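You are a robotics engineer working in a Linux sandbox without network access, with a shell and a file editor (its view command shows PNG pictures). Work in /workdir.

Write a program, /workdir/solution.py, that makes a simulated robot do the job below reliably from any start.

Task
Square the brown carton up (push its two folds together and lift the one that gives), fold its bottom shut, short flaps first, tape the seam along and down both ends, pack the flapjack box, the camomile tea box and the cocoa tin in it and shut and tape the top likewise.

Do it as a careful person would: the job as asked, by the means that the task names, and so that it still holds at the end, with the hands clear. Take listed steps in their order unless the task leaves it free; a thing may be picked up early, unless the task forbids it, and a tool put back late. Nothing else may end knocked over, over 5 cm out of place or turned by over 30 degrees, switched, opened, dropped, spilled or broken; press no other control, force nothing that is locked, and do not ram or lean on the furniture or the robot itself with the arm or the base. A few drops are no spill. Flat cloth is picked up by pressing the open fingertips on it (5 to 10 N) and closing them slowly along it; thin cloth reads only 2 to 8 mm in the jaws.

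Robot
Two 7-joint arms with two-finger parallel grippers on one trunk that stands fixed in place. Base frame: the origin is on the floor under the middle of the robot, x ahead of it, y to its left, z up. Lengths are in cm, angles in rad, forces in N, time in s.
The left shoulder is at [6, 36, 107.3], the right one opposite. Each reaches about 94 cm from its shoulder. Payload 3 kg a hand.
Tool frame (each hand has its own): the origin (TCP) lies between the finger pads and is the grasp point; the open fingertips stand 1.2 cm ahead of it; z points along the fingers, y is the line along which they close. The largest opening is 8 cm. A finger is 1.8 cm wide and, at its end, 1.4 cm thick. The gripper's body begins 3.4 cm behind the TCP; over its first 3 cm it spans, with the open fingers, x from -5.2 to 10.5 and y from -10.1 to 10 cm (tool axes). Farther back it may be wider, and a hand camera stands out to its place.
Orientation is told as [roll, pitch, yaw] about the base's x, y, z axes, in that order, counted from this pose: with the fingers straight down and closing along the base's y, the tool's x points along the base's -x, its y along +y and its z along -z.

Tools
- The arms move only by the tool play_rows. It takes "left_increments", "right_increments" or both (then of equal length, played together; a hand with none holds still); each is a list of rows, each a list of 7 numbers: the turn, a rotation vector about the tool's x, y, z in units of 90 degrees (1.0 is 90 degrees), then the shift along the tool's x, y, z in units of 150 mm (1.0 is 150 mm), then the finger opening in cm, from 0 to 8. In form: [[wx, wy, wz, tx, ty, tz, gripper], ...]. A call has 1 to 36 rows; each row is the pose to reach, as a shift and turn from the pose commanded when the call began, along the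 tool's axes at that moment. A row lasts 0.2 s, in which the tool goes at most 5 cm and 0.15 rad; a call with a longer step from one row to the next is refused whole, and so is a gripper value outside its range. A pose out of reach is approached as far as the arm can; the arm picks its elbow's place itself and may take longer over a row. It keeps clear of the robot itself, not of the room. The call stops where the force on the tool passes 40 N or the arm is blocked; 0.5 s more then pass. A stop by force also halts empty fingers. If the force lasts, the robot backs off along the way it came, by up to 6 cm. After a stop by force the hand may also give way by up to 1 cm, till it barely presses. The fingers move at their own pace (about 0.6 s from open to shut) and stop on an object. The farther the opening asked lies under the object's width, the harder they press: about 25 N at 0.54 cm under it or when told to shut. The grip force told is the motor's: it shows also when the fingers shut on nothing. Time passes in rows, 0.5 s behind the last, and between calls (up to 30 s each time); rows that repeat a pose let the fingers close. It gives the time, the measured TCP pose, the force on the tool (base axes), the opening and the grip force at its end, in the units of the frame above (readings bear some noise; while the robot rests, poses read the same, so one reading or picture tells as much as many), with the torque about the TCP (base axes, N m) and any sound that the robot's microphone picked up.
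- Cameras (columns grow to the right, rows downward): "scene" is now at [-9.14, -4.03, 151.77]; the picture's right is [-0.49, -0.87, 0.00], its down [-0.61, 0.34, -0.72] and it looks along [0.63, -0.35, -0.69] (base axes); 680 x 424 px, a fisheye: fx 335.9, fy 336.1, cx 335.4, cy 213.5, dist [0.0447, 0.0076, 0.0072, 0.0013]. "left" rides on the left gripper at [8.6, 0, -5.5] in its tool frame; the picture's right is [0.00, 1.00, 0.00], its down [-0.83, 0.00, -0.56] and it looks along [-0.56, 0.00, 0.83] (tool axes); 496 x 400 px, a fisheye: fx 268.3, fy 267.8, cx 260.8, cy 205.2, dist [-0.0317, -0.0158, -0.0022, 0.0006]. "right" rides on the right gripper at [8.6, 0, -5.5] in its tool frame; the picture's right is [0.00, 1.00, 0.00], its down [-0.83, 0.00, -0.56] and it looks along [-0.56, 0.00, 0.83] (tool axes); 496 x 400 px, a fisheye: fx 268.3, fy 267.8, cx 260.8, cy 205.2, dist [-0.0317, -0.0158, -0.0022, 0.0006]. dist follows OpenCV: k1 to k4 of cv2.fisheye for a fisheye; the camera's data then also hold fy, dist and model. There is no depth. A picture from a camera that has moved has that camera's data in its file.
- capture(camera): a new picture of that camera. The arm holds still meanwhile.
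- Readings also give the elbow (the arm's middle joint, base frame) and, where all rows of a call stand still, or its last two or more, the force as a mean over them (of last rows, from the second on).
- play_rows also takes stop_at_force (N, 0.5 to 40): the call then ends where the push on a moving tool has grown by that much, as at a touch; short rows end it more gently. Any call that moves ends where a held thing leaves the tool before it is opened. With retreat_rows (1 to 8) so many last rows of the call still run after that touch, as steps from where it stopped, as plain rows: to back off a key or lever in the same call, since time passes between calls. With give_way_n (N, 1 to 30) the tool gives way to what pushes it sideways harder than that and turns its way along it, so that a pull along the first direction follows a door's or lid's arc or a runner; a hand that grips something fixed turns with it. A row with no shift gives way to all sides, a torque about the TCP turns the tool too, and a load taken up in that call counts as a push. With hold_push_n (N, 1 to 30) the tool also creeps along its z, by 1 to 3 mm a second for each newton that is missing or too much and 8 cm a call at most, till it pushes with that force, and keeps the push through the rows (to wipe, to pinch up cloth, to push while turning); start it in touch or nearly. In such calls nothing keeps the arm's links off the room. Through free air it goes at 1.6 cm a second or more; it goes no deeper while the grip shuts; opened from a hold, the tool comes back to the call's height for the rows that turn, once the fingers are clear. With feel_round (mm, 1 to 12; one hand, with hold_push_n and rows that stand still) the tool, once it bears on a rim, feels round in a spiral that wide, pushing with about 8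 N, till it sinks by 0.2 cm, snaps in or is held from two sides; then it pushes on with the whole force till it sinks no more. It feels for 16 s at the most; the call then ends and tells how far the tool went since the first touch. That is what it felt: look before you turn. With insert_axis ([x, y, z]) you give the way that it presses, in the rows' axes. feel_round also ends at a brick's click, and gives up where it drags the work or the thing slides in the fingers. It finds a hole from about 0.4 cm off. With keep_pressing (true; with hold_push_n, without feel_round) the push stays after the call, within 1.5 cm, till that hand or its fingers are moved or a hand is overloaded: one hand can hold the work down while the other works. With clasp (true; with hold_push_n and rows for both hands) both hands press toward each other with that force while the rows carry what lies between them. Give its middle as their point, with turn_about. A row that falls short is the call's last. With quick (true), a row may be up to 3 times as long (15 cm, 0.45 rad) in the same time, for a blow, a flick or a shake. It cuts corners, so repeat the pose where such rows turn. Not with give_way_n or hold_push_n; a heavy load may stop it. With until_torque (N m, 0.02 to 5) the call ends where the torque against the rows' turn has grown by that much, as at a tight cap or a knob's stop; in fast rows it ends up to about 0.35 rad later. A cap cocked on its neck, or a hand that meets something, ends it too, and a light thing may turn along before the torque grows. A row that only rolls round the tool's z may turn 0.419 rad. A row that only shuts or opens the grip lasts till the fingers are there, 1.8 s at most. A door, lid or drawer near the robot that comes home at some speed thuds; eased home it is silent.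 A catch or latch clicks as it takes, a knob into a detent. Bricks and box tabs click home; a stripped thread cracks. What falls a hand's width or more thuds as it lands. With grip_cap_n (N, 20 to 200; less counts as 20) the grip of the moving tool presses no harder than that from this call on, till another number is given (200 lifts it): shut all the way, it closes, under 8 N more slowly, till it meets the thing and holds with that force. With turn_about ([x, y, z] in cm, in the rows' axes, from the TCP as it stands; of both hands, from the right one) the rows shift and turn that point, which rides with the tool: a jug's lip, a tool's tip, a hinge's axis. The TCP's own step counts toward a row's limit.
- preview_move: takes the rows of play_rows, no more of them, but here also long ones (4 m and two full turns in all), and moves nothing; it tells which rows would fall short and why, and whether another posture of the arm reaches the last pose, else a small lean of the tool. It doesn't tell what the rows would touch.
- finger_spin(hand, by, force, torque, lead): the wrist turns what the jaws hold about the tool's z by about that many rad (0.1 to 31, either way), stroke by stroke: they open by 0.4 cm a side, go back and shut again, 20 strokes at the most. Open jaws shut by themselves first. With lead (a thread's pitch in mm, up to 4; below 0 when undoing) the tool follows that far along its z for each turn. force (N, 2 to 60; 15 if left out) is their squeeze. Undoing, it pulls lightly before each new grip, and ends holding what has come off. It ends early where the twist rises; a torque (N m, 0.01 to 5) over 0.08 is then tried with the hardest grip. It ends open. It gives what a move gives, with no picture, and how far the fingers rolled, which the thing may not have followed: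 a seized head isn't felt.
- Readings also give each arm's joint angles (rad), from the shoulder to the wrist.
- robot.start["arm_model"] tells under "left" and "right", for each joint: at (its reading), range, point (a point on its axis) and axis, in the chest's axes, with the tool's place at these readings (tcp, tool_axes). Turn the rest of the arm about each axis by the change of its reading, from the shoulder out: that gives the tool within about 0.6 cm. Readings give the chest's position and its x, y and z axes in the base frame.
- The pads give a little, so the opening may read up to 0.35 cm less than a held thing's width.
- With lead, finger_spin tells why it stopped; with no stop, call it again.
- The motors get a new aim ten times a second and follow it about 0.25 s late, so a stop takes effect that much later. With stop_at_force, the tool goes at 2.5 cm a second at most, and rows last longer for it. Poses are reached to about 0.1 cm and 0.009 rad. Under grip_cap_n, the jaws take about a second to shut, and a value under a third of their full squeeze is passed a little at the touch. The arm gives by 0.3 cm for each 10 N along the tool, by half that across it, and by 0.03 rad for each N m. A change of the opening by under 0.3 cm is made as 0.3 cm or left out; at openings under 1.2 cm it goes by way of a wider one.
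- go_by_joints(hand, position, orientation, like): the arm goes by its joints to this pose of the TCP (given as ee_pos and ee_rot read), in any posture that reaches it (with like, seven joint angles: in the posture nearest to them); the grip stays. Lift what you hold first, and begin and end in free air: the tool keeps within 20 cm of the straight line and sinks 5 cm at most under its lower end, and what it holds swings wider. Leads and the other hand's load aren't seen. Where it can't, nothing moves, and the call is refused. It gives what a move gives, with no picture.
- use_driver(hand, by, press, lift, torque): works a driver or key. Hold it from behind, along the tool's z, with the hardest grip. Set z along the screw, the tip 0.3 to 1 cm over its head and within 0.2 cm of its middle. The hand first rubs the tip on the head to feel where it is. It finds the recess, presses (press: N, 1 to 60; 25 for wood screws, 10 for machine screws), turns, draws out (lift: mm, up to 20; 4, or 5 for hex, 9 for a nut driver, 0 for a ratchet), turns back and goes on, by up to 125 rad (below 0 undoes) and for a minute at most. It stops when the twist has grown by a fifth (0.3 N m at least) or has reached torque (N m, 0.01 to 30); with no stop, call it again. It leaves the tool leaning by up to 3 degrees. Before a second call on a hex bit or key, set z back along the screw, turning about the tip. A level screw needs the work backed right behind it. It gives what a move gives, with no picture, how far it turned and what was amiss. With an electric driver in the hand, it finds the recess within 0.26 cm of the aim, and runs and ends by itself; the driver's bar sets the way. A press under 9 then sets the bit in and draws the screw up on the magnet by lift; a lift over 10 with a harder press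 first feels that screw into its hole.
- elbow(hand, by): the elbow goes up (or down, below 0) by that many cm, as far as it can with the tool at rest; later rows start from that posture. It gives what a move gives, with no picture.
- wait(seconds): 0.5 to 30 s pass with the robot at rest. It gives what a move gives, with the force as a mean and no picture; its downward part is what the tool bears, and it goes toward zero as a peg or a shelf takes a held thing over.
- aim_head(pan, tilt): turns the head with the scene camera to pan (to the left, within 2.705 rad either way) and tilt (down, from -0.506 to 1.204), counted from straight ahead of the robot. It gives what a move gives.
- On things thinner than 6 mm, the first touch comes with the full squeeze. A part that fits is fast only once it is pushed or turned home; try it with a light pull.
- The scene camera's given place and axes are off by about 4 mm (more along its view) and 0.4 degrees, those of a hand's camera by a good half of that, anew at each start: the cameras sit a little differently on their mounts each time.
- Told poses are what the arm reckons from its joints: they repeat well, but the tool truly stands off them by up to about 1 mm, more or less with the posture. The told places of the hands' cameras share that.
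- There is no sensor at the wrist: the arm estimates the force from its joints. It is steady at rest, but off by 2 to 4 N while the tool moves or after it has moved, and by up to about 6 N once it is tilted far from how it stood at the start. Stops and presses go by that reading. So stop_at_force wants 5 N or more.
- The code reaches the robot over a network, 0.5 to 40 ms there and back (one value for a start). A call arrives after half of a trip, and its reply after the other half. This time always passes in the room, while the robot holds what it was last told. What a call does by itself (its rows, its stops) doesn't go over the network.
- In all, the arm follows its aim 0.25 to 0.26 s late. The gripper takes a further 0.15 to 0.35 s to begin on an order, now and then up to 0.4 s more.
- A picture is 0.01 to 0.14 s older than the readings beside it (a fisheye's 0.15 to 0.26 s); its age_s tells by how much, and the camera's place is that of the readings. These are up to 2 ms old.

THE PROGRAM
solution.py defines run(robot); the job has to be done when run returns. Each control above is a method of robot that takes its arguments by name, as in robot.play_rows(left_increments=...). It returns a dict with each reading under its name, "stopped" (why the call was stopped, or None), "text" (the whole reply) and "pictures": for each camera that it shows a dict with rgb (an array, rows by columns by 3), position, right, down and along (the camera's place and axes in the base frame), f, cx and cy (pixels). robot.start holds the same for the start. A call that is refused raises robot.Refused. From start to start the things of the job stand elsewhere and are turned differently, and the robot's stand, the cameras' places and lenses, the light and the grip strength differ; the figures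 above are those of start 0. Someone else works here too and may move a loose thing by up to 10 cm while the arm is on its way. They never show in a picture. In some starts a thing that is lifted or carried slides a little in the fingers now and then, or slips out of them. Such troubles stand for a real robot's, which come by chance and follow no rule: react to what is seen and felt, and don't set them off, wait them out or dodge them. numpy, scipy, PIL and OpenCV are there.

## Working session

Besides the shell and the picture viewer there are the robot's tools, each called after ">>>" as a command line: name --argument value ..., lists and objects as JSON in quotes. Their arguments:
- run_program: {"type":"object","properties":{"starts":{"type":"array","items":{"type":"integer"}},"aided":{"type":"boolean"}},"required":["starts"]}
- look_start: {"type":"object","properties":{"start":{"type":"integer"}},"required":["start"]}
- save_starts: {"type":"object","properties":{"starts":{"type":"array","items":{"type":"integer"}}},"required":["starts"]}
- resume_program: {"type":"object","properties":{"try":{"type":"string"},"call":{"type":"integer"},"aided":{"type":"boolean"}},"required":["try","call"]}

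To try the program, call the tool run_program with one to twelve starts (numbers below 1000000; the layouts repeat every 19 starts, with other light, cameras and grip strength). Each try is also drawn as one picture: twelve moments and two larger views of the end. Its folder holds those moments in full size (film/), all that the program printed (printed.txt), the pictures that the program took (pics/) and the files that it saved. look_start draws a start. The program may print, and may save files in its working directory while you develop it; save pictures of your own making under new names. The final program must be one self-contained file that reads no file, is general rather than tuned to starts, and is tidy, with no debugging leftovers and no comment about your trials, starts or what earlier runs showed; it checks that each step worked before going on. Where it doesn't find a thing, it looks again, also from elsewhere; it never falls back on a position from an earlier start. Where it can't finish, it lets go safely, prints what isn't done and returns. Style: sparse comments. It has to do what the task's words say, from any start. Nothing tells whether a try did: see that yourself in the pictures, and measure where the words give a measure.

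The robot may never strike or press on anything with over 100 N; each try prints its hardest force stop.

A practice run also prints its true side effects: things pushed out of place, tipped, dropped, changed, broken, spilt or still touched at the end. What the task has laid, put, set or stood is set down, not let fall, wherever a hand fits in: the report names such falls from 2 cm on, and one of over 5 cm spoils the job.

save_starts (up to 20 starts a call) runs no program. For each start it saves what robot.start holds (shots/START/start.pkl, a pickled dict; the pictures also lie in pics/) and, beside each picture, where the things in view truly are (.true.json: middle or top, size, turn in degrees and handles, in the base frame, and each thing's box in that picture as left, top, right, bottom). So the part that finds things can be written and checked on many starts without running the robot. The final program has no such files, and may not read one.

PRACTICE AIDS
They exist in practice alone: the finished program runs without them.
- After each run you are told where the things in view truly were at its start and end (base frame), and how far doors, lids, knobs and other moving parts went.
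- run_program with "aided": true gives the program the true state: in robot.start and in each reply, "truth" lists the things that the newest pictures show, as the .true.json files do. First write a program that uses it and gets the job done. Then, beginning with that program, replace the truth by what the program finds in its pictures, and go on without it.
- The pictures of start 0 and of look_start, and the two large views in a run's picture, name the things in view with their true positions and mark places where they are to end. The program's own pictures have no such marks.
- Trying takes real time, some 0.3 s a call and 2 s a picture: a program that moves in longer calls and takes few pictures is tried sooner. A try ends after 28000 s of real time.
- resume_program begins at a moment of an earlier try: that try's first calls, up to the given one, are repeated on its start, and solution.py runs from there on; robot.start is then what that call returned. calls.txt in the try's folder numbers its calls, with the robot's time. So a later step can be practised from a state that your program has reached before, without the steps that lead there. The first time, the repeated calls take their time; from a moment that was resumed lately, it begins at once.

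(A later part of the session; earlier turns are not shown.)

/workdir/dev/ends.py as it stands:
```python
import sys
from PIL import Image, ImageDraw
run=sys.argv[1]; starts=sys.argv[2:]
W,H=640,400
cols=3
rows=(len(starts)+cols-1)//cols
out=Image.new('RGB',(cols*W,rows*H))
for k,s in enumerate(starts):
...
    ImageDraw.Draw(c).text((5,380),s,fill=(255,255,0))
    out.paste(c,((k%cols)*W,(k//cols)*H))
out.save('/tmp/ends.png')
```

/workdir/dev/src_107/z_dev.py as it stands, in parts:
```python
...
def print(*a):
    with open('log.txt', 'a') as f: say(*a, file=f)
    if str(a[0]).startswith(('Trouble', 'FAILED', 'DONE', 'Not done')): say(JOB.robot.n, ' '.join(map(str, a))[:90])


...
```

>>> run_program --starts '[147,148,149,150,151,152,153,154,155,156,157,158]'

```text
start 147: the program ran to its end; ended at 973 s after 443 calls; force stops 0; side effects: none; picture: runs/109_start147/film.png
truly, at the start (base frame, cm): brown carton middle [58.9, -23.8, 74.2], turned -91.0 degrees; flapjack box middle [71.9, 21.8, 76.1], turned 86.0 degrees; brown carton inside top [54.0, -23.7, 81.8], turned -91.0 degrees; camomile tea box middle [74.1, 4.0, 76.4], turned -5.0 degrees; cocoa tin middle [60.5, -6.9, 76.8], turned -68.0 degrees; brown carton back wall middle [58.6, -38.8, 75.1], turned to 178.0 degrees (shut 90.0, open 0.0); brown carton back bottom flap middle [49.2, -38.6, 75.1], turned to 0.0 degrees (shut 90.0, open 0.0); brown carton back top flap middle [68.0, -39.0, 75.1], turned to 0.0 degrees (shut 90.0, open 0.0); brown carton front bottom flap middle [49.5, -23.6, 74.2], turned to 0.0 degrees (shut 90.0, open 0.0); brown carton left wall middle [59.0, -20.3, 74.8], turned to 2.0 degrees (shut 90.0, open 0.0); brown carton left bottom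 flap middle [50.0, -20.1, 74.8], turned to 0.0 degrees (shut 90.0, open 0.0); brown carton front top flap middle [68.3, -24.0, 74.2], turned to 0.0 degrees (shut 90.0, open 0.0); brown carton left top flap middle [68.0, -20.5, 74.8], turned to 0.0 degrees (shut 90.0, open 0.0)
truly, at the end (base frame, cm): brown carton middle [58.2, -9.2, 79.7], turned 147.0 degrees; brown carton right top flap middle [56.0, 1.6, 84.9], turned to 89.9 degrees (shut 90.0, open 0.0); brown carton back top flap middle [63.9, 0.9, 85.3], turned to 90.2 degrees (shut 90.0, open 0.0); brown carton right wall middle [52.7, 3.5, 79.7], turned to 87.4 degrees (shut 90.0, open 0.0); brown carton back wall middle [66.0, 4.1, 79.7], turned to 92.6 degrees (shut 90.0, open 0.0); brown carton front top flap middle [60.3, -6.0, 85.3], turned to 90.2 degrees (shut 90.0, open 0.0); brown carton left top flap middle [68.2, -6.7, 84.9], turned to 89.9 degrees (shut 90.0, open 0.0)
truly, parts that move: brown carton back wall turns from 90 (shut) to 0 (open) degrees: 178 at the start, 89 to 178 on the way, 92.6 at the end; brown carton back bottom flap turns from 90 (shut) to 0 (open) degrees: 0 at the start, -6 to 90.3 on the way, 90 at the end; brown carton back top flap turns from 90 (shut) to 0 (open) degrees: 0 at the start, -113.3 to 90.3 on the way, 90.2 at the end; brown carton front bottom flap turns from 90 (shut) to 0 (open) degrees: 0 at the start, -1.5 to 90.3 on the way, 90 at the end; brown carton left wall turns from 90 (shut) to 0 (open) degrees: 2 at the start, 2 to 91 on the way, 87.4 at the end; brown carton left bottom flap turns from 90 (shut) to 0 (open) degrees: 0 at the start, 0 to 108.7 on the way, 89.7 at the end; brown carton front top flap turns from 90 (shut) to 0 (open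) degrees: 0 at the start, -114 to 90.3 on the way, 90.2 at the end; brown carton left top flap turns from 90 (shut) to 0 (open) degrees: 0 at the start, 0 to 112.1 on the way, 89.9 at the end
The carton is packed and taped.

start 148: the program ran to its end; ended at 1002 s after 458 calls; force stops 0; side effects: none; picture: runs/109_start148/film.png
truly, at the start (base frame, cm): brown carton middle [66.1, -29.8, 74.2], turned -98.0 degrees; flapjack box middle [69.5, -5.8, 76.1], turned 68.0 degrees; brown carton inside top [61.2, -29.1, 81.8], turned -98.0 degrees; camomile tea box middle [83.6, 8.1, 76.4], turned 13.0 degrees; cocoa tin middle [71.1, 6.5, 76.8], turned -6.0 degrees; brown carton back bottom flap middle [54.7, -43.3, 75.1], turned to 0.0 degrees (shut 90.0, open 0.0); brown carton front bottom flap middle [56.8, -28.5, 74.2], turned to 0.0 degrees (shut 90.0, open 0.0); brown carton left bottom flap middle [57.7, -25.1, 74.8], turned to 0.0 degrees (shut 90.0, open 0.0); brown carton back wall middle [64.0, -44.6, 75.1], turned to 178.0 degrees (shut 90.0, open 0.0); brown carton left wall middle [66.6, -26.3, 74.8], turned to 2.0 degrees (shut 90.0, open 0.0); brown carton back top flap middle [73.3, -46.0, 75.1], turned to 0.0 degrees (shut 90.0, open 0.0); brown carton front top flap middle [75.4, -31.1, 74.2], turned to 0.0 degrees (shut 90.0, open 0.0); brown carton left top flap middle [75.5, -27.6, 74.8], turned to 0.0 degrees (shut 90.0, open 0.0)
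truly, at the end (base frame, cm): brown carton middle [58.2, -8.9, 79.7], turned 149.0 degrees; brown carton right top flap middle [55.7, 1.8, 84.9], turned to 89.9 degrees (shut 90.0, open 0.0); brown carton back top flap middle [63.7, 1.3, 85.3], turned to 90.2 degrees (shut 90.0, open 0.0); brown carton right wall middle [52.4, 3.7, 79.7], turned to 87.5 degrees (shut 90.0, open 0.0); brown carton back wall middle [65.7, 4.6, 79.7], turned to 92.5 degrees (shut 90.0, open 0.0); brown carton front top flap middle [60.2, -5.6, 85.3], turned to 90.2 degrees (shut 90.0, open 0.0); brown carton left top flap middle [68.2, -6.1, 84.9], turned to 89.9 degrees (shut 90.0, open 0.0)
truly, parts that move: brown carton back bottom flap turns from 90 (shut) to 0 (open) degrees: 0 at the start, -5.6 to 90.3 on the way, 90 at the end; brown carton front bottom flap turns from 90 (shut) to 0 (open) degrees: 0 at the start, -1.4 to 90.3 on the way, 90 at the end; brown carton left bottom flap turns from 90 (shut) to 0 (open) degrees: 0 at the start, 0 to 108.9 on the way, 89.7 at the end; brown carton back wall turns from 90 (shut) to 0 (open) degrees: 178 at the start, 89.2 to 178 on the way, 92.5 at the end; brown carton left wall turns from 90 (shut) to 0 (open) degrees: 2 at the start, 2 to 90.8 on the way, 87.5 at the end; brown carton back top flap turns from 90 (shut) to 0 (open) degrees: 0 at the start, -114.2 to 90.3 on the way, 90.2 at the end; brown carton front top flap turns from 90 (shut) to 0 (open) degrees: 0 at the start, -114.7 to 90.3 on the way, 90.2 at the end; brown carton left top flap turns from 90 (shut) to 0 (open) degrees: 0 at the start, 0 to 111.4 on the way, 89.9 at the end
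The carton is packed and taped.

start 149: the program ran to its end; ended at 984 s after 452 calls; force stops 0; side effects: none; picture: runs/109_start149/film.png
truly, at the start (base frame, cm): brown carton middle [69.0, -30.2, 74.2], turned -85.0 degrees; flapjack box middle [69.4, -3.5, 76.1], turned 75.0 degrees; brown carton inside top [64.0, -30.7, 81.8], turned -85.0 degrees; camomile tea box middle [69.4, 13.3, 76.4], turned -134.0 degrees; cocoa tin middle [53.3, -3.2, 76.8], turned 31.0 degrees; brown carton front bottom flap middle [59.6, -31.1, 74.2], turned to 0.0 degrees (shut 90.0, open 0.0); brown carton back bottom flap middle [61.0, -46.0, 75.1], turned to 0.0 degrees (shut 90.0, open 0.0); brown carton left bottom flap middle [59.7, -27.5, 74.8], turned to 0.0 degrees (shut 90.0, open 0.0); brown carton back wall middle [70.4, -45.1, 75.1], turned to 178.0 degrees (shut 90.0, open 0.0); brown carton left wall middle [68.7, -26.7, 74.8], turned to 2.0 degrees (shut 90.0, open 0.0); brown carton left top flap middle [77.6, -25.9, 74.8], turned to 0.0 degrees (shut 90.0, open 0.0); brown carton front top flap middle [78.3, -29.3, 74.2], turned to 0.0 degrees (shut 90.0, open 0.0); brown carton back top flap middle [79.7, -44.2, 75.1], turned to 0.0 degrees (shut 90.0, open 0.0)
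truly, at the end (base frame, cm): brown carton middle [59.9, -9.4, 79.7], turned 152.0 degrees; brown carton right top flap middle [56.8, 1.2, 84.9], turned to 89.9 degrees (shut 90.0, open 0.0); brown carton back top flap middle [64.8, 1.1, 85.3], turned to 90.2 degrees (shut 90.0, open 0.0); brown carton right wall middle [53.4, 2.8, 79.7], turned to 87.4 degrees (shut 90.0, open 0.0); brown carton back wall middle [66.6, 4.4, 79.7], turned to 92.6 degrees (shut 90.0, open 0.0); brown carton front top flap middle [61.7, -6.0, 85.3], turned to 90.2 degrees (shut 90.0, open 0.0); brown carton left top flap middle [69.7, -6.1, 84.9], turned to 89.9 degrees (shut 90.0, open 0.0)
truly, parts that move: brown carton front bottom flap turns from 90 (shut) to 0 (open) degrees: 0 at the start, -1.5 to 90.3 on the way, 90 at the end; brown carton back bottom flap turns from 90 (shut) to 0 (open) degrees: 0 at the start, -5.6 to 90.3 on the way, 90 at the end; brown carton left bottom flap turns from 90 (shut) to 0 (open) degrees: 0 at the start, 0 to 110.9 on the way, 89.7 at the end; brown carton back wall turns from 90 (shut) to 0 (open) degrees: 178 at the start, 88.6 to 178 on the way, 92.6 at the end; brown carton left wall turns from 90 (shut) to 0 (open) degrees: 2 at the start, 2 to 91.4 on the way, 87.4 at the end; brown carton left top flap turns from 90 (shut) to 0 (open) degrees: 0 at the start, 0 to 110.7 on the way, 89.9 at the end; brown carton front top flap turns from 90 (shut) to 0 (open) degrees: 0 at the start, -114.7 to 90.3 on the way, 90.2 at the end; brown carton back top flap turns from 90 (shut) to 0 (open) degrees: 0 at the start, -113.3 to 90.3 on the way, 90.2 at the end
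The carton is packed and taped.

start 150: the program ran to its end; ended at 988 s after 453 calls; force stops 0; side effects: none; picture: runs/109_start150/film.png
truly, at the start (base frame, cm): flapjack box middle [59.2, 14.5, 76.1], turned -151.0 degrees; brown carton inside top [72.8, -17.6, 81.8], turned -132.0 degrees; camomile tea box middle [76.8, 4.6, 76.4], turned 124.0 degrees; cocoa tin middle [56.4, -13.4, 76.8], turned -89.0 degrees; brown carton right wall middle [64.2, -34.7, 74.4], turned to 2.0 degrees (shut 90.0, open 0.0); brown carton right bottom flap middle [57.5, -28.7, 74.4], turned to -0.0 degrees (shut 90.0, open 0.0); brown carton back wall middle [66.5, -32.1, 75.1], turned to 178.0 degrees (shut 90.0, open 0.0); brown carton back bottom flap middle [59.5, -25.9, 75.1], turned to 0.0 degrees (shut 90.0, open 0.0); brown carton back top flap middle [73.5, -38.3, 75.1], turned to 0.0 degrees (shut 90.0, open 0.0); red tape gun middle [70.1, -63.1, 76.9], turned -15.0 degrees; brown carton front bottom flap middle [69.4, -14.6, 74.2], turned to 0.0 degrees (shut 90.0, open 0.0); brown carton front top flap middle [83.5, -27.1, 74.2], turned to 0.0 degrees (shut 90.0, open 0.0); brown carton left bottom flap middle [72.1, -12.3, 74.8], turned to 0.0 degrees (shut 90.0, open 0.0); brown carton left wall middle [78.8, -18.2, 74.8], turned to 2.0 degrees (shut 90.0, open 0.0)
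truly, at the end (base frame, cm): brown carton middle [58.7, -9.8, 79.7], turned 151.0 degrees; brown carton right top flap middle [55.7, 0.8, 84.9], turned to 89.9 degrees (shut 90.0, open 0.0); brown carton back top flap middle [63.7, 0.7, 85.3], turned to 90.2 degrees (shut 90.0, open 0.0); brown carton right wall middle [52.3, 2.5, 79.7], turned to 87.5 degrees (shut 90.0, open 0.0); brown carton back wall middle [65.5, 4.0, 79.7], turned to 92.5 degrees (shut 90.0, open 0.0); brown carton front top flap middle [60.5, -6.4, 85.3], turned to 90.2 degrees (shut 90.0, open 0.0); brown carton left top flap middle [68.5, -6.5, 84.9], turned to 89.9 degrees (shut 90.0, open 0.0); red tape gun middle [70.3, -62.8, 76.9], turned -15.0 degrees
truly, parts that move: brown carton right wall turns from 90 (shut) to 0 (open) degrees: 2 at the start, 2 to 88.1 on the way, 87.5 at the end; brown carton right bottom flap turns from 90 (shut) to 0 (open) degrees: -0 at the start, -0 to 108.9 on the way, 89.8 at the end; brown carton back wall turns from 90 (shut) to 0 (open) degrees: 178 at the start, 89.2 to 178 on the way, 92.5 at the end; brown carton back bottom flap turns from 90 (shut) to 0 (open) degrees: 0 at the start, -5.4 to 90.3 on the way, 90 at the end; brown carton back top flap turns from 90 (shut) to 0 (open) degrees: 0 at the start, -113.8 to 90.3 on the way, 90.2 at the end; brown carton front bottom flap turns from 90 (shut) to 0 (open) degrees: 0 at the start, -1.4 to 90.3 on the way, 90 at the end; brown carton front top flap turns from 90 (shut) to 0 (open) degrees: 0 at the start, -115.2 to 90.3 on the way, 90.2 at the end; brown carton left bottom flap turns from 90 (shut) to 0 (open) degrees: 0 at the start, 0 to 111.7 on the way, 89.7 at the end
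The carton is packed and taped.

start 151: the program ran to its end; ended at 1019 s after 475 calls; force stops 0; side effects: none; picture: runs/109_start151/film.png
truly, at the start (base frame, cm): brown carton middle [64.1, -24.8, 74.2], turned -67.0 degrees; flapjack box middle [66.6, 19.4, 76.1], turned 26.0 degrees; brown carton inside top [59.5, -26.7, 81.8], turned -67.0 degrees; camomile tea box middle [82.1, 7.9, 76.4], turned -139.0 degrees; cocoa tin middle [69.7, 4.4, 76.8], turned -72.0 degrees; brown carton left bottom flap middle [54.5, -25.1, 74.8], turned to 0.0 degrees (shut 90.0, open 0.0); brown carton front bottom flap middle [55.5, -28.5, 74.2], turned to 0.0 degrees (shut 90.0, open 0.0); brown carton back bottom flap middle [61.4, -42.3, 75.1], turned to 0.0 degrees (shut 90.0, open 0.0); brown carton left wall middle [62.7, -21.6, 74.8], turned to 2.0 degrees (shut 90.0, open 0.0); brown carton back wall middle [70.0, -38.6, 75.1], turned to 178.0 degrees (shut 90.0, open 0.0); brown carton left top flap middle [71.0, -18.0, 74.8], turned to 0.0 degrees (shut 90.0, open 0.0); brown carton front top flap middle [72.7, -21.1, 74.2], turned to 0.0 degrees (shut 90.0, open 0.0); brown carton back top flap middle [78.6, -34.9, 75.1], turned to 0.0 degrees (shut 90.0, open 0.0)
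truly, at the end (base frame, cm): brown carton middle [58.8, -9.5, 79.7], turned 150.0 degrees; brown carton right top flap middle [56.0, 1.1, 84.9], turned to 89.9 degrees (shut 90.0, open 0.0); brown carton back top flap middle [63.9, 0.9, 85.3], turned to 90.2 degrees (shut 90.0, open 0.0); brown carton right wall middle [52.6, 2.9, 79.7], turned to 87.5 degrees (shut 90.0, open 0.0); brown carton back wall middle [65.8, 4.2, 79.7], turned to 92.5 degrees (shut 90.0, open 0.0); brown carton front top flap middle [60.6, -6.1, 85.3], turned to 90.2 degrees (shut 90.0, open 0.0); red tape gun middle [74.9, -57.8, 76.9], turned 18.0 degrees; brown carton left top flap middle [68.6, -6.4, 84.9], turned to 89.9 degrees (shut 90.0, open 0.0)
truly, parts that move: brown carton left bottom flap turns from 90 (shut) to 0 (open) degrees: 0 at the start, 0 to 108.5 on the way, 89.7 at the end; brown carton front bottom flap turns from 90 (shut) to 0 (open) degrees: 0 at the start, -1.5 to 90.3 on the way, 90 at the end; brown carton back bottom flap turns from 90 (shut) to 0 (open) degrees: 0 at the start, -5.3 to 90.3 on the way, 90 at the end; brown carton left wall turns from 90 (shut) to 0 (open) degrees: 2 at the start, 2 to 90.9 on the way, 87.5 at the end; brown carton back wall turns from 90 (shut) to 0 (open) degrees: 178 at the start, 89.1 to 178 on the way, 92.5 at the end; brown carton left top flap turns from 90 (shut) to 0 (open) degrees: 0 at the start, -0.1 to 111.1 on the way, 89.9 at the end; brown carton front top flap turns from 90 (shut) to 0 (open) degrees: 0 at the start, -113.9 to 90.3 on the way, 90.2 at the end; brown carton back top flap turns from 90 (shut) to 0 (open) degrees: 0 at the start, -111.9 to 90.3 on the way, 90.2 at the end
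Trouble: a thing slipped out of the left hand
The carton is packed and taped.

start 152: the program ran to its end; ended at 1027 s after 475 calls; force stops 0; side effects: none; picture: runs/109_start152/film.png
truly, at the start (base frame, cm): brown carton middle [73.9, -19.0, 74.2], turned -99.0 degrees; flapjack box middle [78.9, 4.9, 76.1], turned 88.0 degrees; brown carton inside top [69.0, -18.3, 81.8], turned -99.0 degrees; camomile tea box middle [89.8, 18.7, 76.4], turned 162.0 degrees; cocoa tin middle [64.2, 3.4, 76.8], turned -133.0 degrees; brown carton back bottom flap middle [62.4, -32.4, 75.1], turned to 0.0 degrees (shut 90.0, open 0.0); brown carton right bottom flap middle [62.2, -35.9, 74.4], turned to -0.0 degrees (shut 90.0, open 0.0); brown carton front bottom flap middle [64.6, -17.6, 74.2], turned to 0.0 degrees (shut 90.0, open 0.0); brown carton back wall middle [71.6, -33.8, 75.1], turned to 178.0 degrees (shut 90.0, open 0.0); brown carton left bottom flap middle [65.5, -14.2, 74.8], turned to 0.0 degrees (shut 90.0, open 0.0); brown carton left wall middle [74.4, -15.5, 74.8], turned to 2.0 degrees (shut 90.0, open 0.0); brown carton back top flap middle [80.9, -35.2, 75.1], turned to 0.0 degrees (shut 90.0, open 0.0)
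truly, at the end (base frame, cm): brown carton middle [58.9, -9.4, 79.7], turned 151.0 degrees; brown carton right top flap middle [56.0, 1.2, 84.9], turned to 89.9 degrees (shut 90.0, open 0.0); brown carton back top flap middle [63.9, 1.1, 85.3], turned to 90.2 degrees (shut 90.0, open 0.0); brown carton right wall middle [52.6, 2.9, 79.7], turned to 87.5 degrees (shut 90.0, open 0.0); brown carton back wall middle [65.8, 4.4, 79.7], turned to 92.5 degrees (shut 90.0, open 0.0); brown carton front top flap middle [60.8, -6.0, 85.3], turned to 90.2 degrees (shut 90.0, open 0.0); red tape gun middle [76.2, -55.3, 76.9], turned 17.0 degrees; brown carton left top flap middle [68.7, -6.1, 84.9], turned to 89.9 degrees (shut 90.0, open 0.0)
truly, parts that move: brown carton back bottom flap turns from 90 (shut) to 0 (open) degrees: 0 at the start, -5.6 to 90.3 on the way, 90 at the end; brown carton right bottom flap turns from 90 (shut) to 0 (open) degrees: -0 at the start, -0 to 111.2 on the way, 89.8 at the end; brown carton front bottom flap turns from 90 (shut) to 0 (open) degrees: 0 at the start, -1.4 to 90.3 on the way, 90 at the end; brown carton back wall turns from 90 (shut) to 0 (open) degrees: 178 at the start, 89.4 to 178 on the way, 92.5 at the end; brown carton left bottom flap turns from 90 (shut) to 0 (open) degrees: 0 at the start, 0 to 111.8 on the way, 89.7 at the end; brown carton left wall turns from 90 (shut) to 0 (open) degrees: 2 at the start, 2 to 90.6 on the way, 87.5 at the end; brown carton back top flap turns from 90 (shut) to 0 (open) degrees: 0 at the start, -114.4 to 90.3 on the way, 90.2 at the end; stapler arm turns from 0 (shut) to 9 (open) degrees: -0 at the start, -0 to -0 on the way, -0 at the end
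Trouble: something is in the way of the left hand
The carton is packed and taped.

start 153: the program ran to its end; ended at 1046 s after 479 calls; force stops 0; side effects: none; picture: runs/109_start153/film.png
truly, at the start (base frame, cm): brown carton middle [66.6, -15.1, 74.2], turned -87.0 degrees; flapjack box middle [71.8, 6.3, 76.1], turned 152.0 degrees; brown carton inside top [61.7, -15.3, 81.8], turned -87.0 degrees; camomile tea box middle [86.4, 13.5, 76.4], turned -152.0 degrees; cocoa tin middle [60.6, 16.3, 76.8], turned 78.0 degrees; brown carton back bottom flap middle [58.1, -30.5, 75.1], turned to 0.0 degrees (shut 90.0, open 0.0); brown carton back wall middle [67.5, -30.0, 75.1], turned to 178.0 degrees (shut 90.0, open 0.0); brown carton front bottom flap middle [57.3, -15.6, 74.2], turned to 0.0 degrees (shut 90.0, open 0.0); brown carton left bottom flap middle [57.5, -12.0, 74.8], turned to 0.0 degrees (shut 90.0, open 0.0); brown carton back top flap middle [76.8, -29.5, 75.1], turned to 0.0 degrees (shut 90.0, open 0.0); brown carton left wall middle [66.4, -11.5, 74.8], turned to 2.0 degrees (shut 90.0, open 0.0); brown carton front top flap middle [76.0, -14.5, 74.2], turned to 0.0 degrees (shut 90.0, open 0.0); brown carton left top flap middle [75.4, -11.0, 74.8], turned to 0.0 degrees (shut 90.0, open 0.0)
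truly, at the end (base frame, cm): brown carton middle [58.3, -10.2, 79.7], turned 152.0 degrees; brown carton right top flap middle [55.3, 0.3, 84.9], turned to 89.9 degrees (shut 90.0, open 0.0); brown carton back top flap middle [63.3, 0.2, 85.3], turned to 90.2 degrees (shut 90.0, open 0.0); brown carton back wall middle [65.1, 3.6, 79.7], turned to 92.3 degrees (shut 90.0, open 0.0); brown carton right wall middle [51.9, 2.0, 79.7], turned to 87.7 degrees (shut 90.0, open 0.0); brown carton front top flap middle [60.1, -6.9, 85.3], turned to 90.2 degrees (shut 90.0, open 0.0); brown carton left top flap middle [68.2, -6.9, 84.9], turned to 89.9 degrees (shut 90.0, open 0.0); red tape gun middle [82.0, -58.1, 76.9], turned 29.0 degrees
truly, parts that move: brown carton back bottom flap turns from 90 (shut) to 0 (open) degrees: 0 at the start, -5.5 to 90.3 on the way, 90 at the end; brown carton back wall turns from 90 (shut) to 0 (open) degrees: 178 at the start, 89.3 to 178 on the way, 92.3 at the end; brown carton front bottom flap turns from 90 (shut) to 0 (open) degrees: 0 at the start, -1.4 to 90.3 on the way, 90 at the end; brown carton left bottom flap turns from 90 (shut) to 0 (open) degrees: 0 at the start, 0 to 108.5 on the way, 89.7 at the end; brown carton back top flap turns from 90 (shut) to 0 (open) degrees: 0 at the start, -113.8 to 90.3 on the way, 90.2 at the end; brown carton left wall turns from 90 (shut) to 0 (open) degrees: 2 at the start, 2 to 90.7 on the way, 87.7 at the end; brown carton front top flap turns from 90 (shut) to 0 (open) degrees: 0 at the start, -116 to 90.3 on the way, 90.2 at the end; brown carton left top flap turns from 90 (shut) to 0 (open) degrees: 0 at the start, 0 to 112.2 on the way, 89.9 at the end
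The carton is packed and taped.

start 154: the program ran to its end; ended at 982 s after 452 calls; force stops 0; side effects: none; picture: runs/109_start154/film.png
truly, at the start (base frame, cm): brown carton middle [68.2, -26.1, 74.2], turned -61.0 degrees; flapjack box middle [71.5, -3.9, 76.1], turned -164.0 degrees; brown carton inside top [63.8, -28.6, 81.8], turned -61.0 degrees; camomile tea box middle [80.5, 12.3, 76.4], turned -65.0 degrees; cocoa tin middle [67.8, 16.7, 76.8], turned 122.0 degrees; brown carton front bottom flap middle [60.0, -30.7, 74.2], turned to 0.0 degrees (shut 90.0, open 0.0); brown carton left bottom flap middle [58.6, -27.5, 74.8], turned to 0.0 degrees (shut 90.0, open 0.0); brown carton back bottom flap middle [67.3, -43.8, 75.1], turned to 0.0 degrees (shut 90.0, open 0.0); brown carton left wall middle [66.4, -23.1, 74.8], turned to 2.0 degrees (shut 90.0, open 0.0); brown carton back wall middle [75.5, -39.2, 75.1], turned to 178.0 degrees (shut 90.0, open 0.0); brown carton left top flap middle [74.3, -18.7, 74.8], turned to 0.0 degrees (shut 90.0, open 0.0); brown carton front top flap middle [76.3, -21.5, 74.2], turned to 0.0 degrees (shut 90.0, open 0.0); brown carton back top flap middle [83.7, -34.6, 75.1], turned to 0.0 degrees (shut 90.0, open 0.0)
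truly, at the end (base frame, cm): brown carton middle [59.7, -9.8, 79.7], turned 151.0 degrees; brown carton right top flap middle [56.8, 0.8, 84.9], turned to 89.9 degrees (shut 90.0, open 0.0); brown carton back top flap middle [64.8, 0.6, 85.3], turned to 90.2 degrees (shut 90.0, open 0.0); brown carton right wall middle [53.4, 2.6, 79.7], turned to 87.4 degrees (shut 90.0, open 0.0); brown carton back wall middle [66.7, 3.9, 79.7], turned to 92.6 degrees (shut 90.0, open 0.0); brown carton front top flap middle [61.6, -6.4, 85.3], turned to 90.2 degrees (shut 90.0, open 0.0); brown carton left top flap middle [69.5, -6.7, 84.9], turned to 89.9 degrees (shut 90.0, open 0.0)
truly, parts that move: brown carton front bottom flap turns from 90 (shut) to 0 (open) degrees: 0 at the start, -1.4 to 90.3 on the way, 90 at the end; brown carton left bottom flap turns from 90 (shut) to 0 (open) degrees: 0 at the start, 0 to 109.3 on the way, 89.7 at the end; brown carton back bottom flap turns from 90 (shut) to 0 (open) degrees: 0 at the start, -6 to 90.3 on the way, 90 at the end; brown carton left wall turns from 90 (shut) to 0 (open) degrees: 2 at the start, 2 to 91.6 on the way, 87.4 at the end; brown carton back wall turns from 90 (shut) to 0 (open) degrees: 178 at the start, 88.4 to 178 on the way, 92.6 at the end; brown carton left top flap turns from 90 (shut) to 0 (open) degrees: 0 at the start, 0 to 112.2 on the way, 89.9 at the end; brown carton front top flap turns from 90 (shut) to 0 (open) degrees: 0 at the start, -115.4 to 90.3 on the way, 90.2 at the end; brown carton back top flap turns from 90 (shut) to 0 (open) degrees: 0 at the start, -113.5 to 90.3 on the way, 90.2 at the end
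The carton is packed and taped.

start 155: the program ran to its end; ended at 984 s after 453 calls; force stops 0; side effects: none; picture: runs/109_start155/film.png
truly, at the start (base frame, cm): brown carton middle [72.8, -25.9, 74.2], turned -74.0 degrees; flapjack box middle [68.9, 16.9, 76.1], turned 23.0 degrees; brown carton inside top [68.1, -27.3, 81.8], turned -74.0 degrees; camomile tea box middle [71.8, -5.4, 76.4], turned 74.0 degrees; cocoa tin middle [60.9, -2.8, 76.8], turned -109.0 degrees; brown carton left bottom flap middle [63.2, -25.0, 74.8], turned to 0.0 degrees (shut 90.0, open 0.0); brown carton front bottom flap middle [63.8, -28.5, 74.2], turned to 0.0 degrees (shut 90.0, open 0.0); brown carton back bottom flap middle [68.0, -42.9, 75.1], turned to 0.0 degrees (shut 90.0, open 0.0); brown carton left wall middle [71.8, -22.5, 74.8], turned to 2.0 degrees (shut 90.0, open 0.0); brown carton right bottom flap middle [69.3, -46.2, 74.4], turned to -0.0 degrees (shut 90.0, open 0.0); brown carton back wall middle [77.0, -40.3, 75.1], turned to 178.0 degrees (shut 90.0, open 0.0)
truly, at the end (base frame, cm): brown carton middle [59.0, -8.9, 79.7], turned 153.0 degrees; brown carton right top flap middle [55.8, 1.6, 84.9], turned to 89.9 degrees (shut 90.0, open 0.0); brown carton back top flap middle [63.7, 1.7, 85.3], turned to 90.2 degrees (shut 90.0, open 0.0); brown carton back wall middle [65.5, 5.1, 79.7], turned to 92.6 degrees (shut 90.0, open 0.0); brown carton right wall middle [52.3, 3.2, 79.7], turned to 87.4 degrees (shut 90.0, open 0.0); brown carton front top flap middle [60.8, -5.5, 85.3], turned to 90.2 degrees (shut 90.0, open 0.0); brown carton left top flap middle [68.7, -5.4, 84.9], turned to 89.9 degrees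 (shut 90.0, open 0.0); red tape gun middle [70.9, -65.5, 76.9], turned 22.0 degrees
truly, parts that move: brown carton left bottom flap turns from 90 (shut) to 0 (open) degrees: 0 at the start, 0 to 111 on the way, 89.7 at the end; brown carton front bottom flap turns from 90 (shut) to 0 (open) degrees: 0 at the start, -1.5 to 90.3 on the way, 90 at the end; brown carton back bottom flap turns from 90 (shut) to 0 (open) degrees: 0 at the start, -4.6 to 90.3 on the way, 90 at the end; brown carton left wall turns from 90 (shut) to 0 (open) degrees: 2 at the start, 2 to 90.8 on the way, 87.4 at the end; brown carton right bottom flap turns from 90 (shut) to 0 (open) degrees: -0 at the start, -0 to 109.5 on the way, 89.8 at the end; brown carton back wall turns from 90 (shut) to 0 (open) degrees: 178 at the start, 89.2 to 178 on the way, 92.6 at the end; brown carton back top flap turns from 90 (shut) to 0 (open) degrees: 0 at the start, -114.2 to 90.3 on the way, 90.2 at the end; brown carton left top flap turns from 90 (shut) to 0 (open) degrees: 0 at the start, 0 to 110 on the way, 89.9 at the end
The carton is packed and taped.

start 156: the program ran to its end; ended at 1000 s after 461 calls; force stops 0; side effects: none; picture: runs/109_start156/film.png
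truly, at the start (base frame, cm): brown carton middle [70.1, -21.3, 74.2], turned -75.0 degrees; flapjack box middle [58.6, 4.1, 76.1], turned 122.0 degrees; brown carton inside top [65.3, -22.6, 81.8], turned -75.0 degrees; camomile tea box middle [78.7, 17.1, 76.4], turned 166.0 degrees; cocoa tin middle [69.6, 1.5, 76.8], turned 38.0 degrees; brown carton front bottom flap middle [61.1, -23.7, 74.2], turned to 0.0 degrees (shut 90.0, open 0.0); brown carton left bottom flap middle [60.5, -20.2, 74.8], turned to 0.0 degrees (shut 90.0, open 0.0); brown carton back bottom flap middle [64.9, -38.2, 75.1], turned to 0.0 degrees (shut 90.0, open 0.0); brown carton left wall middle [69.2, -17.9, 74.8], turned to 2.0 degrees (shut 90.0, open 0.0); brown carton back wall middle [74.0, -35.8, 75.1], turned to 178.0 degrees (shut 90.0, open 0.0)
truly, at the end (base frame, cm): brown carton middle [58.9, -9.5, 79.7], turned 147.0 degrees; brown carton right top flap middle [56.7, 1.2, 84.9], turned to 89.9 degrees (shut 90.0, open 0.0); brown carton back top flap middle [64.7, 0.5, 85.3], turned to 90.2 degrees (shut 90.0, open 0.0); brown carton right wall middle [53.5, 3.2, 79.7], turned to 87.5 degrees (shut 90.0, open 0.0); brown carton back wall middle [66.7, 3.7, 79.7], turned to 92.5 degrees (shut 90.0, open 0.0); brown carton front top flap middle [61.0, -6.3, 85.3], turned to 90.2 degrees (shut 90.0, open 0.0); brown carton right bottom flap middle [56.7, 1.2, 74.5], turned to 89.7 degrees (shut 90.0, open 0.0); brown carton left top flap middle [69.0, -7.0, 84.9], turned to 89.9 degrees (shut 90.0, open 0.0); red tape gun middle [76.9, -60.2, 76.9], turned -7.0 degrees
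truly, parts that move: brown carton front bottom flap turns from 90 (shut) to 0 (open) degrees: 0 at the start, -1.4 to 90.3 on the way, 90 at the end; brown carton left bottom flap turns from 90 (shut) to 0 (open) degrees: 0 at the start, 0 to 109.4 on the way, 89.7 at the end; brown carton back bottom flap turns from 90 (shut) to 0 (open) degrees: 0 at the start, -6 to 90.3 on the way, 90 at the end; brown carton left wall turns from 90 (shut) to 0 (open) degrees: 2 at the start, 2 to 90.7 on the way, 87.5 at the end; brown carton back wall turns from 90 (shut) to 0 (open) degrees: 178 at the start, 89.3 to 178 on the way, 92.5 at the end; brown carton back top flap turns from 90 (shut) to 0 (open) degrees: 0 at the start, -112.4 to 90.3 on the way, 90.2 at the end; brown carton left top flap turns from 90 (shut) to 0 (open) degrees: 0 at the start, 0 to 112.5 on the way, 89.9 at the end; stapler arm turns from 0 (shut) to 9 (open) degrees: -0 at the start, -0 to -0 on the way, -0 at the end
Trouble: the left hand missed its hold
The carton is packed and taped.

start 157: the program ran to its end; ended at 995 s after 462 calls; force stops 0; side effects: none; picture: runs/109_start157/film.png
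truly, at the start (base frame, cm): brown carton middle [62.4, -8.4, 74.2], turned -82.0 degrees; flapjack box middle [80.8, 0.2, 76.1], turned 94.0 degrees; brown carton inside top [57.5, -9.1, 81.8], turned -82.0 degrees; camomile tea box middle [78.5, 18.8, 76.4], turned -139.0 degrees; cocoa tin middle [55.6, 9.0, 76.8], turned 161.0 degrees; brown carton back wall middle [64.6, -23.2, 75.1], turned to 178.0 degrees (shut 90.0, open 0.0); brown carton back top flap middle [73.9, -21.8, 75.1], turned to 0.0 degrees (shut 90.0, open 0.0); brown carton back bottom flap middle [55.3, -24.6, 75.1], turned to 0.0 degrees (shut 90.0, open 0.0); brown carton front top flap middle [71.7, -7.0, 74.2], turned to 0.0 degrees (shut 90.0, open 0.0); brown carton left wall middle [61.9, -4.9, 74.8], turned to 2.0 degrees (shut 90.0, open 0.0); brown carton front bottom flap middle [53.1, -9.8, 74.2], turned to 0.0 degrees (shut 90.0, open 0.0); brown carton left top flap middle [70.8, -3.6, 74.8], turned to 0.0 degrees (shut 90.0, open 0.0); brown carton left bottom flap middle [53.0, -6.2, 74.8], turned to 0.0 degrees (shut 90.0, open 0.0); red tape gun middle [69.6, -62.0, 76.9], turned 1.0 degrees
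truly, at the end (base frame, cm): brown carton middle [59.0, -10.6, 79.7], turned 152.0 degrees; brown carton right top flap middle [55.9, 0.0, 84.9], turned to 89.9 degrees (shut 90.0, open 0.0); brown carton back top flap middle [63.9, -0.1, 85.3], turned to 90.2 degrees (shut 90.0, open 0.0); brown carton right wall middle [52.5, 1.6, 79.7], turned to 87.4 degrees (shut 90.0, open 0.0); brown carton back wall middle [65.7, 3.3, 79.7], turned to 92.6 degrees (shut 90.0, open 0.0); brown carton front top flap middle [60.8, -7.2, 85.3], turned to 90.2 degrees (shut 90.0, open 0.0); red tape gun middle [69.7, -61.9, 76.9], turned 2.0 degrees; brown carton left top flap middle [68.8, -7.3, 84.9], turned to 89.9 degrees (shut 90.0, open 0.0)
truly, parts that move: brown carton back wall turns from 90 (shut) to 0 (open) degrees: 178 at the start, 89.1 to 178 on the way, 92.6 at the end; brown carton back top flap turns from 90 (shut) to 0 (open) degrees: 0 at the start, -113 to 90.3 on the way, 90.2 at the end; brown carton back bottom flap turns from 90 (shut) to 0 (open) degrees: 0 at the start, -5 to 90.3 on the way, 90 at the end; brown carton front top flap turns from 90 (shut) to 0 (open) degrees: 0 at the start, -116 to 90.3 on the way, 90.2 at the end; brown carton left wall turns from 90 (shut) to 0 (open) degrees: 2 at the start, 2 to 90.9 on the way, 87.4 at the end; brown carton front bottom flap turns from 90 (shut) to 0 (open) degrees: 0 at the start, -1.5 to 90.3 on the way, 90 at the end; brown carton left top flap turns from 90 (shut) to 0 (open) degrees: 0 at the start, 0 to 112.9 on the way, 89.9 at the end; brown carton left bottom flap turns from 90 (shut) to 0 (open) degrees: 0 at the start, 0 to 108.4 on the way, 89.7 at the end
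The carton is packed and taped.

start 158: the program ran to its end; ended at 1100 s after 514 calls; force stops 0; side effects: none; picture: runs/109_start158/film.png
truly, at the start (base frame, cm): flapjack box middle [79.0, 13.9, 76.1], turned -83.0 degrees; brown carton inside top [70.6, -10.2, 81.8], turned -122.0 degrees; camomile tea box middle [92.0, 15.0, 76.4], turned -123.0 degrees; cocoa tin middle [60.7, 12.8, 76.8], turned 177.0 degrees; brown carton back bottom flap middle [58.8, -20.5, 75.1], turned to 0.0 degrees (shut 90.0, open 0.0); brown carton back wall middle [66.8, -25.5, 75.1], turned to 178.0 degrees (shut 90.0, open 0.0); brown carton left bottom flap middle [69.0, -5.1, 74.8], turned to 0.0 degrees (shut 90.0, open 0.0); brown carton back top flap middle [74.7, -30.5, 75.1], turned to 0.0 degrees (shut 90.0, open 0.0); brown carton front bottom flap middle [66.8, -7.8, 74.2], turned to 0.0 degrees (shut 90.0, open 0.0); brown carton left wall middle [76.6, -9.9, 74.8], turned to 2.0 degrees (shut 90.0, open 0.0)
truly, at the end (base frame, cm): brown carton middle [58.0, -9.5, 79.7], turned 151.0 degrees; brown carton right top flap middle [55.1, 1.1, 84.9], turned to 89.9 degrees (shut 90.0, open 0.0); brown carton back top flap middle [63.0, 0.9, 85.3], turned to 90.2 degrees (shut 90.0, open 0.0); brown carton back wall middle [64.9, 4.3, 79.7], turned to 92.5 degrees (shut 90.0, open 0.0); brown carton right wall middle [51.7, 2.8, 79.7], turned to 87.5 degrees (shut 90.0, open 0.0); brown carton front top flap middle [59.8, -6.1, 85.3], turned to 90.2 degrees (shut 90.0, open 0.0); brown carton left top flap middle [67.8, -6.3, 84.9], turned to 89.9 degrees (shut 90.0, open 0.0); red tape gun middle [84.5, -45.2, 76.9], turned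 11.0 degrees
truly, parts that move: brown carton back bottom flap turns from 90 (shut) to 0 (open) degrees: 0 at the start, -4.9 to 90.3 on the way, 90 at the end; brown carton back wall turns from 90 (shut) to 0 (open) degrees: 178 at the start, 88.6 to 178 on the way, 92.5 at the end; brown carton left bottom flap turns from 90 (shut) to 0 (open) degrees: 0 at the start, 0 to 110.4 on the way, 89.7 at the end; brown carton back top flap turns from 90 (shut) to 0 (open) degrees: 0 at the start, -113.5 to 90.3 on the way, 90.2 at the end; brown carton front bottom flap turns from 90 (shut) to 0 (open) degrees: 0 at the start, -1.4 to 90.3 on the way, 90 at the end; brown carton left wall turns from 90 (shut) to 0 (open) degrees: 2 at the start, 2 to 91.4 on the way, 87.5 at the end; brown carton left top flap turns from 90 (shut) to 0 (open) degrees: 0 at the start, 0 to 109.3 on the way, 89.9 at the end; brown carton front top flap turns from 90 (shut) to 0 (open) degrees: 0 at the start, -114.9 to 90.3 on the way, 90.2 at the end
Trouble: a thing slipped out of the right hand
Trouble: a thing slipped out of the right hand
The carton is packed and taped.
```

```bash
cd /workdir && cmp solution.py dev/final_109.py && echo same && python dev/ends.py 109 147 148 149 150 151 152 153 154 155 156 157 158 && python -c "
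from PIL import Image
print(Image.open('/tmp/ends.png').size)"; wc -l solution.py; for s in 151 152 156 158; do echo "== $s"; cat runs/109_start$s/printed.txt; done
```

```text
same
(1920, 1600)
1817 solution.py
== 151
Trouble: a thing slipped out of the left hand
The carton is packed and taped.
== 152
Trouble: something is in the way of the left hand
The carton is packed and taped.
== 156
Trouble: the left hand missed its hold
The carton is packed and taped.
== 158
Trouble: a thing slipped out of the right hand
Trouble: a thing slipped out of the right hand
The carton is packed and taped.
```

```bash
cd /workdir && cat dev/ends.py; ls runs/109_start158; grep -n "open(\|np.load\|pickle\|imread\|imwrite\|truth" solution.py | head; grep -n "#" solution.py | head -60
```

```text
import sys
from PIL import Image, ImageDraw
run=sys.argv[1]; starts=sys.argv[2:]
W,H=640,400
cols=3
rows=(len(starts)+cols-1)//cols
out=Image.new('RGB',(cols*W,rows*H))
for k,s in enumerate(starts):
    im=Image.open(f'runs/{run.rstrip("b")}_start{s}/film.png').convert('RGB')
    c=im.crop((640,600,1280,1000)) if run.endswith("b") else im.crop((0,600,640,1000))
    ImageDraw.Draw(c).text((5,380),s,fill=(255,255,0))
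    out.paste(c,((k%cols)*W,(k//cols)*H))
out.save('/tmp/ends.png')
calls.txt
film
film.png
pics
printed.txt
solution.py
9:# Lengths are in cm and angles in degrees.
187:            # Shut, empty fingers that brush a flap can be taken for a hold.
820:# The short wall's angle; the push; the left tool's tilt, height and shift; the right tool's tilt, radius and shift.
825:# The hand's pitch, its offset along the thing, and its offset from the seam.
878:    # Looking
931:    # The things to pack
1065:    # Squaring the carton up
1123:        # A fold that stands off the table has to be felt for, or it slides up the finger.
1222:    # Folding
1320:    # The tape gun
1566:        # The tape holds the flaps now, so the left hand makes way and holds the carton by its edge.
1620:    # Turning over and packing
1709:        # The hand is nearly as long as the carton, so it has to lean to reach an end.
```

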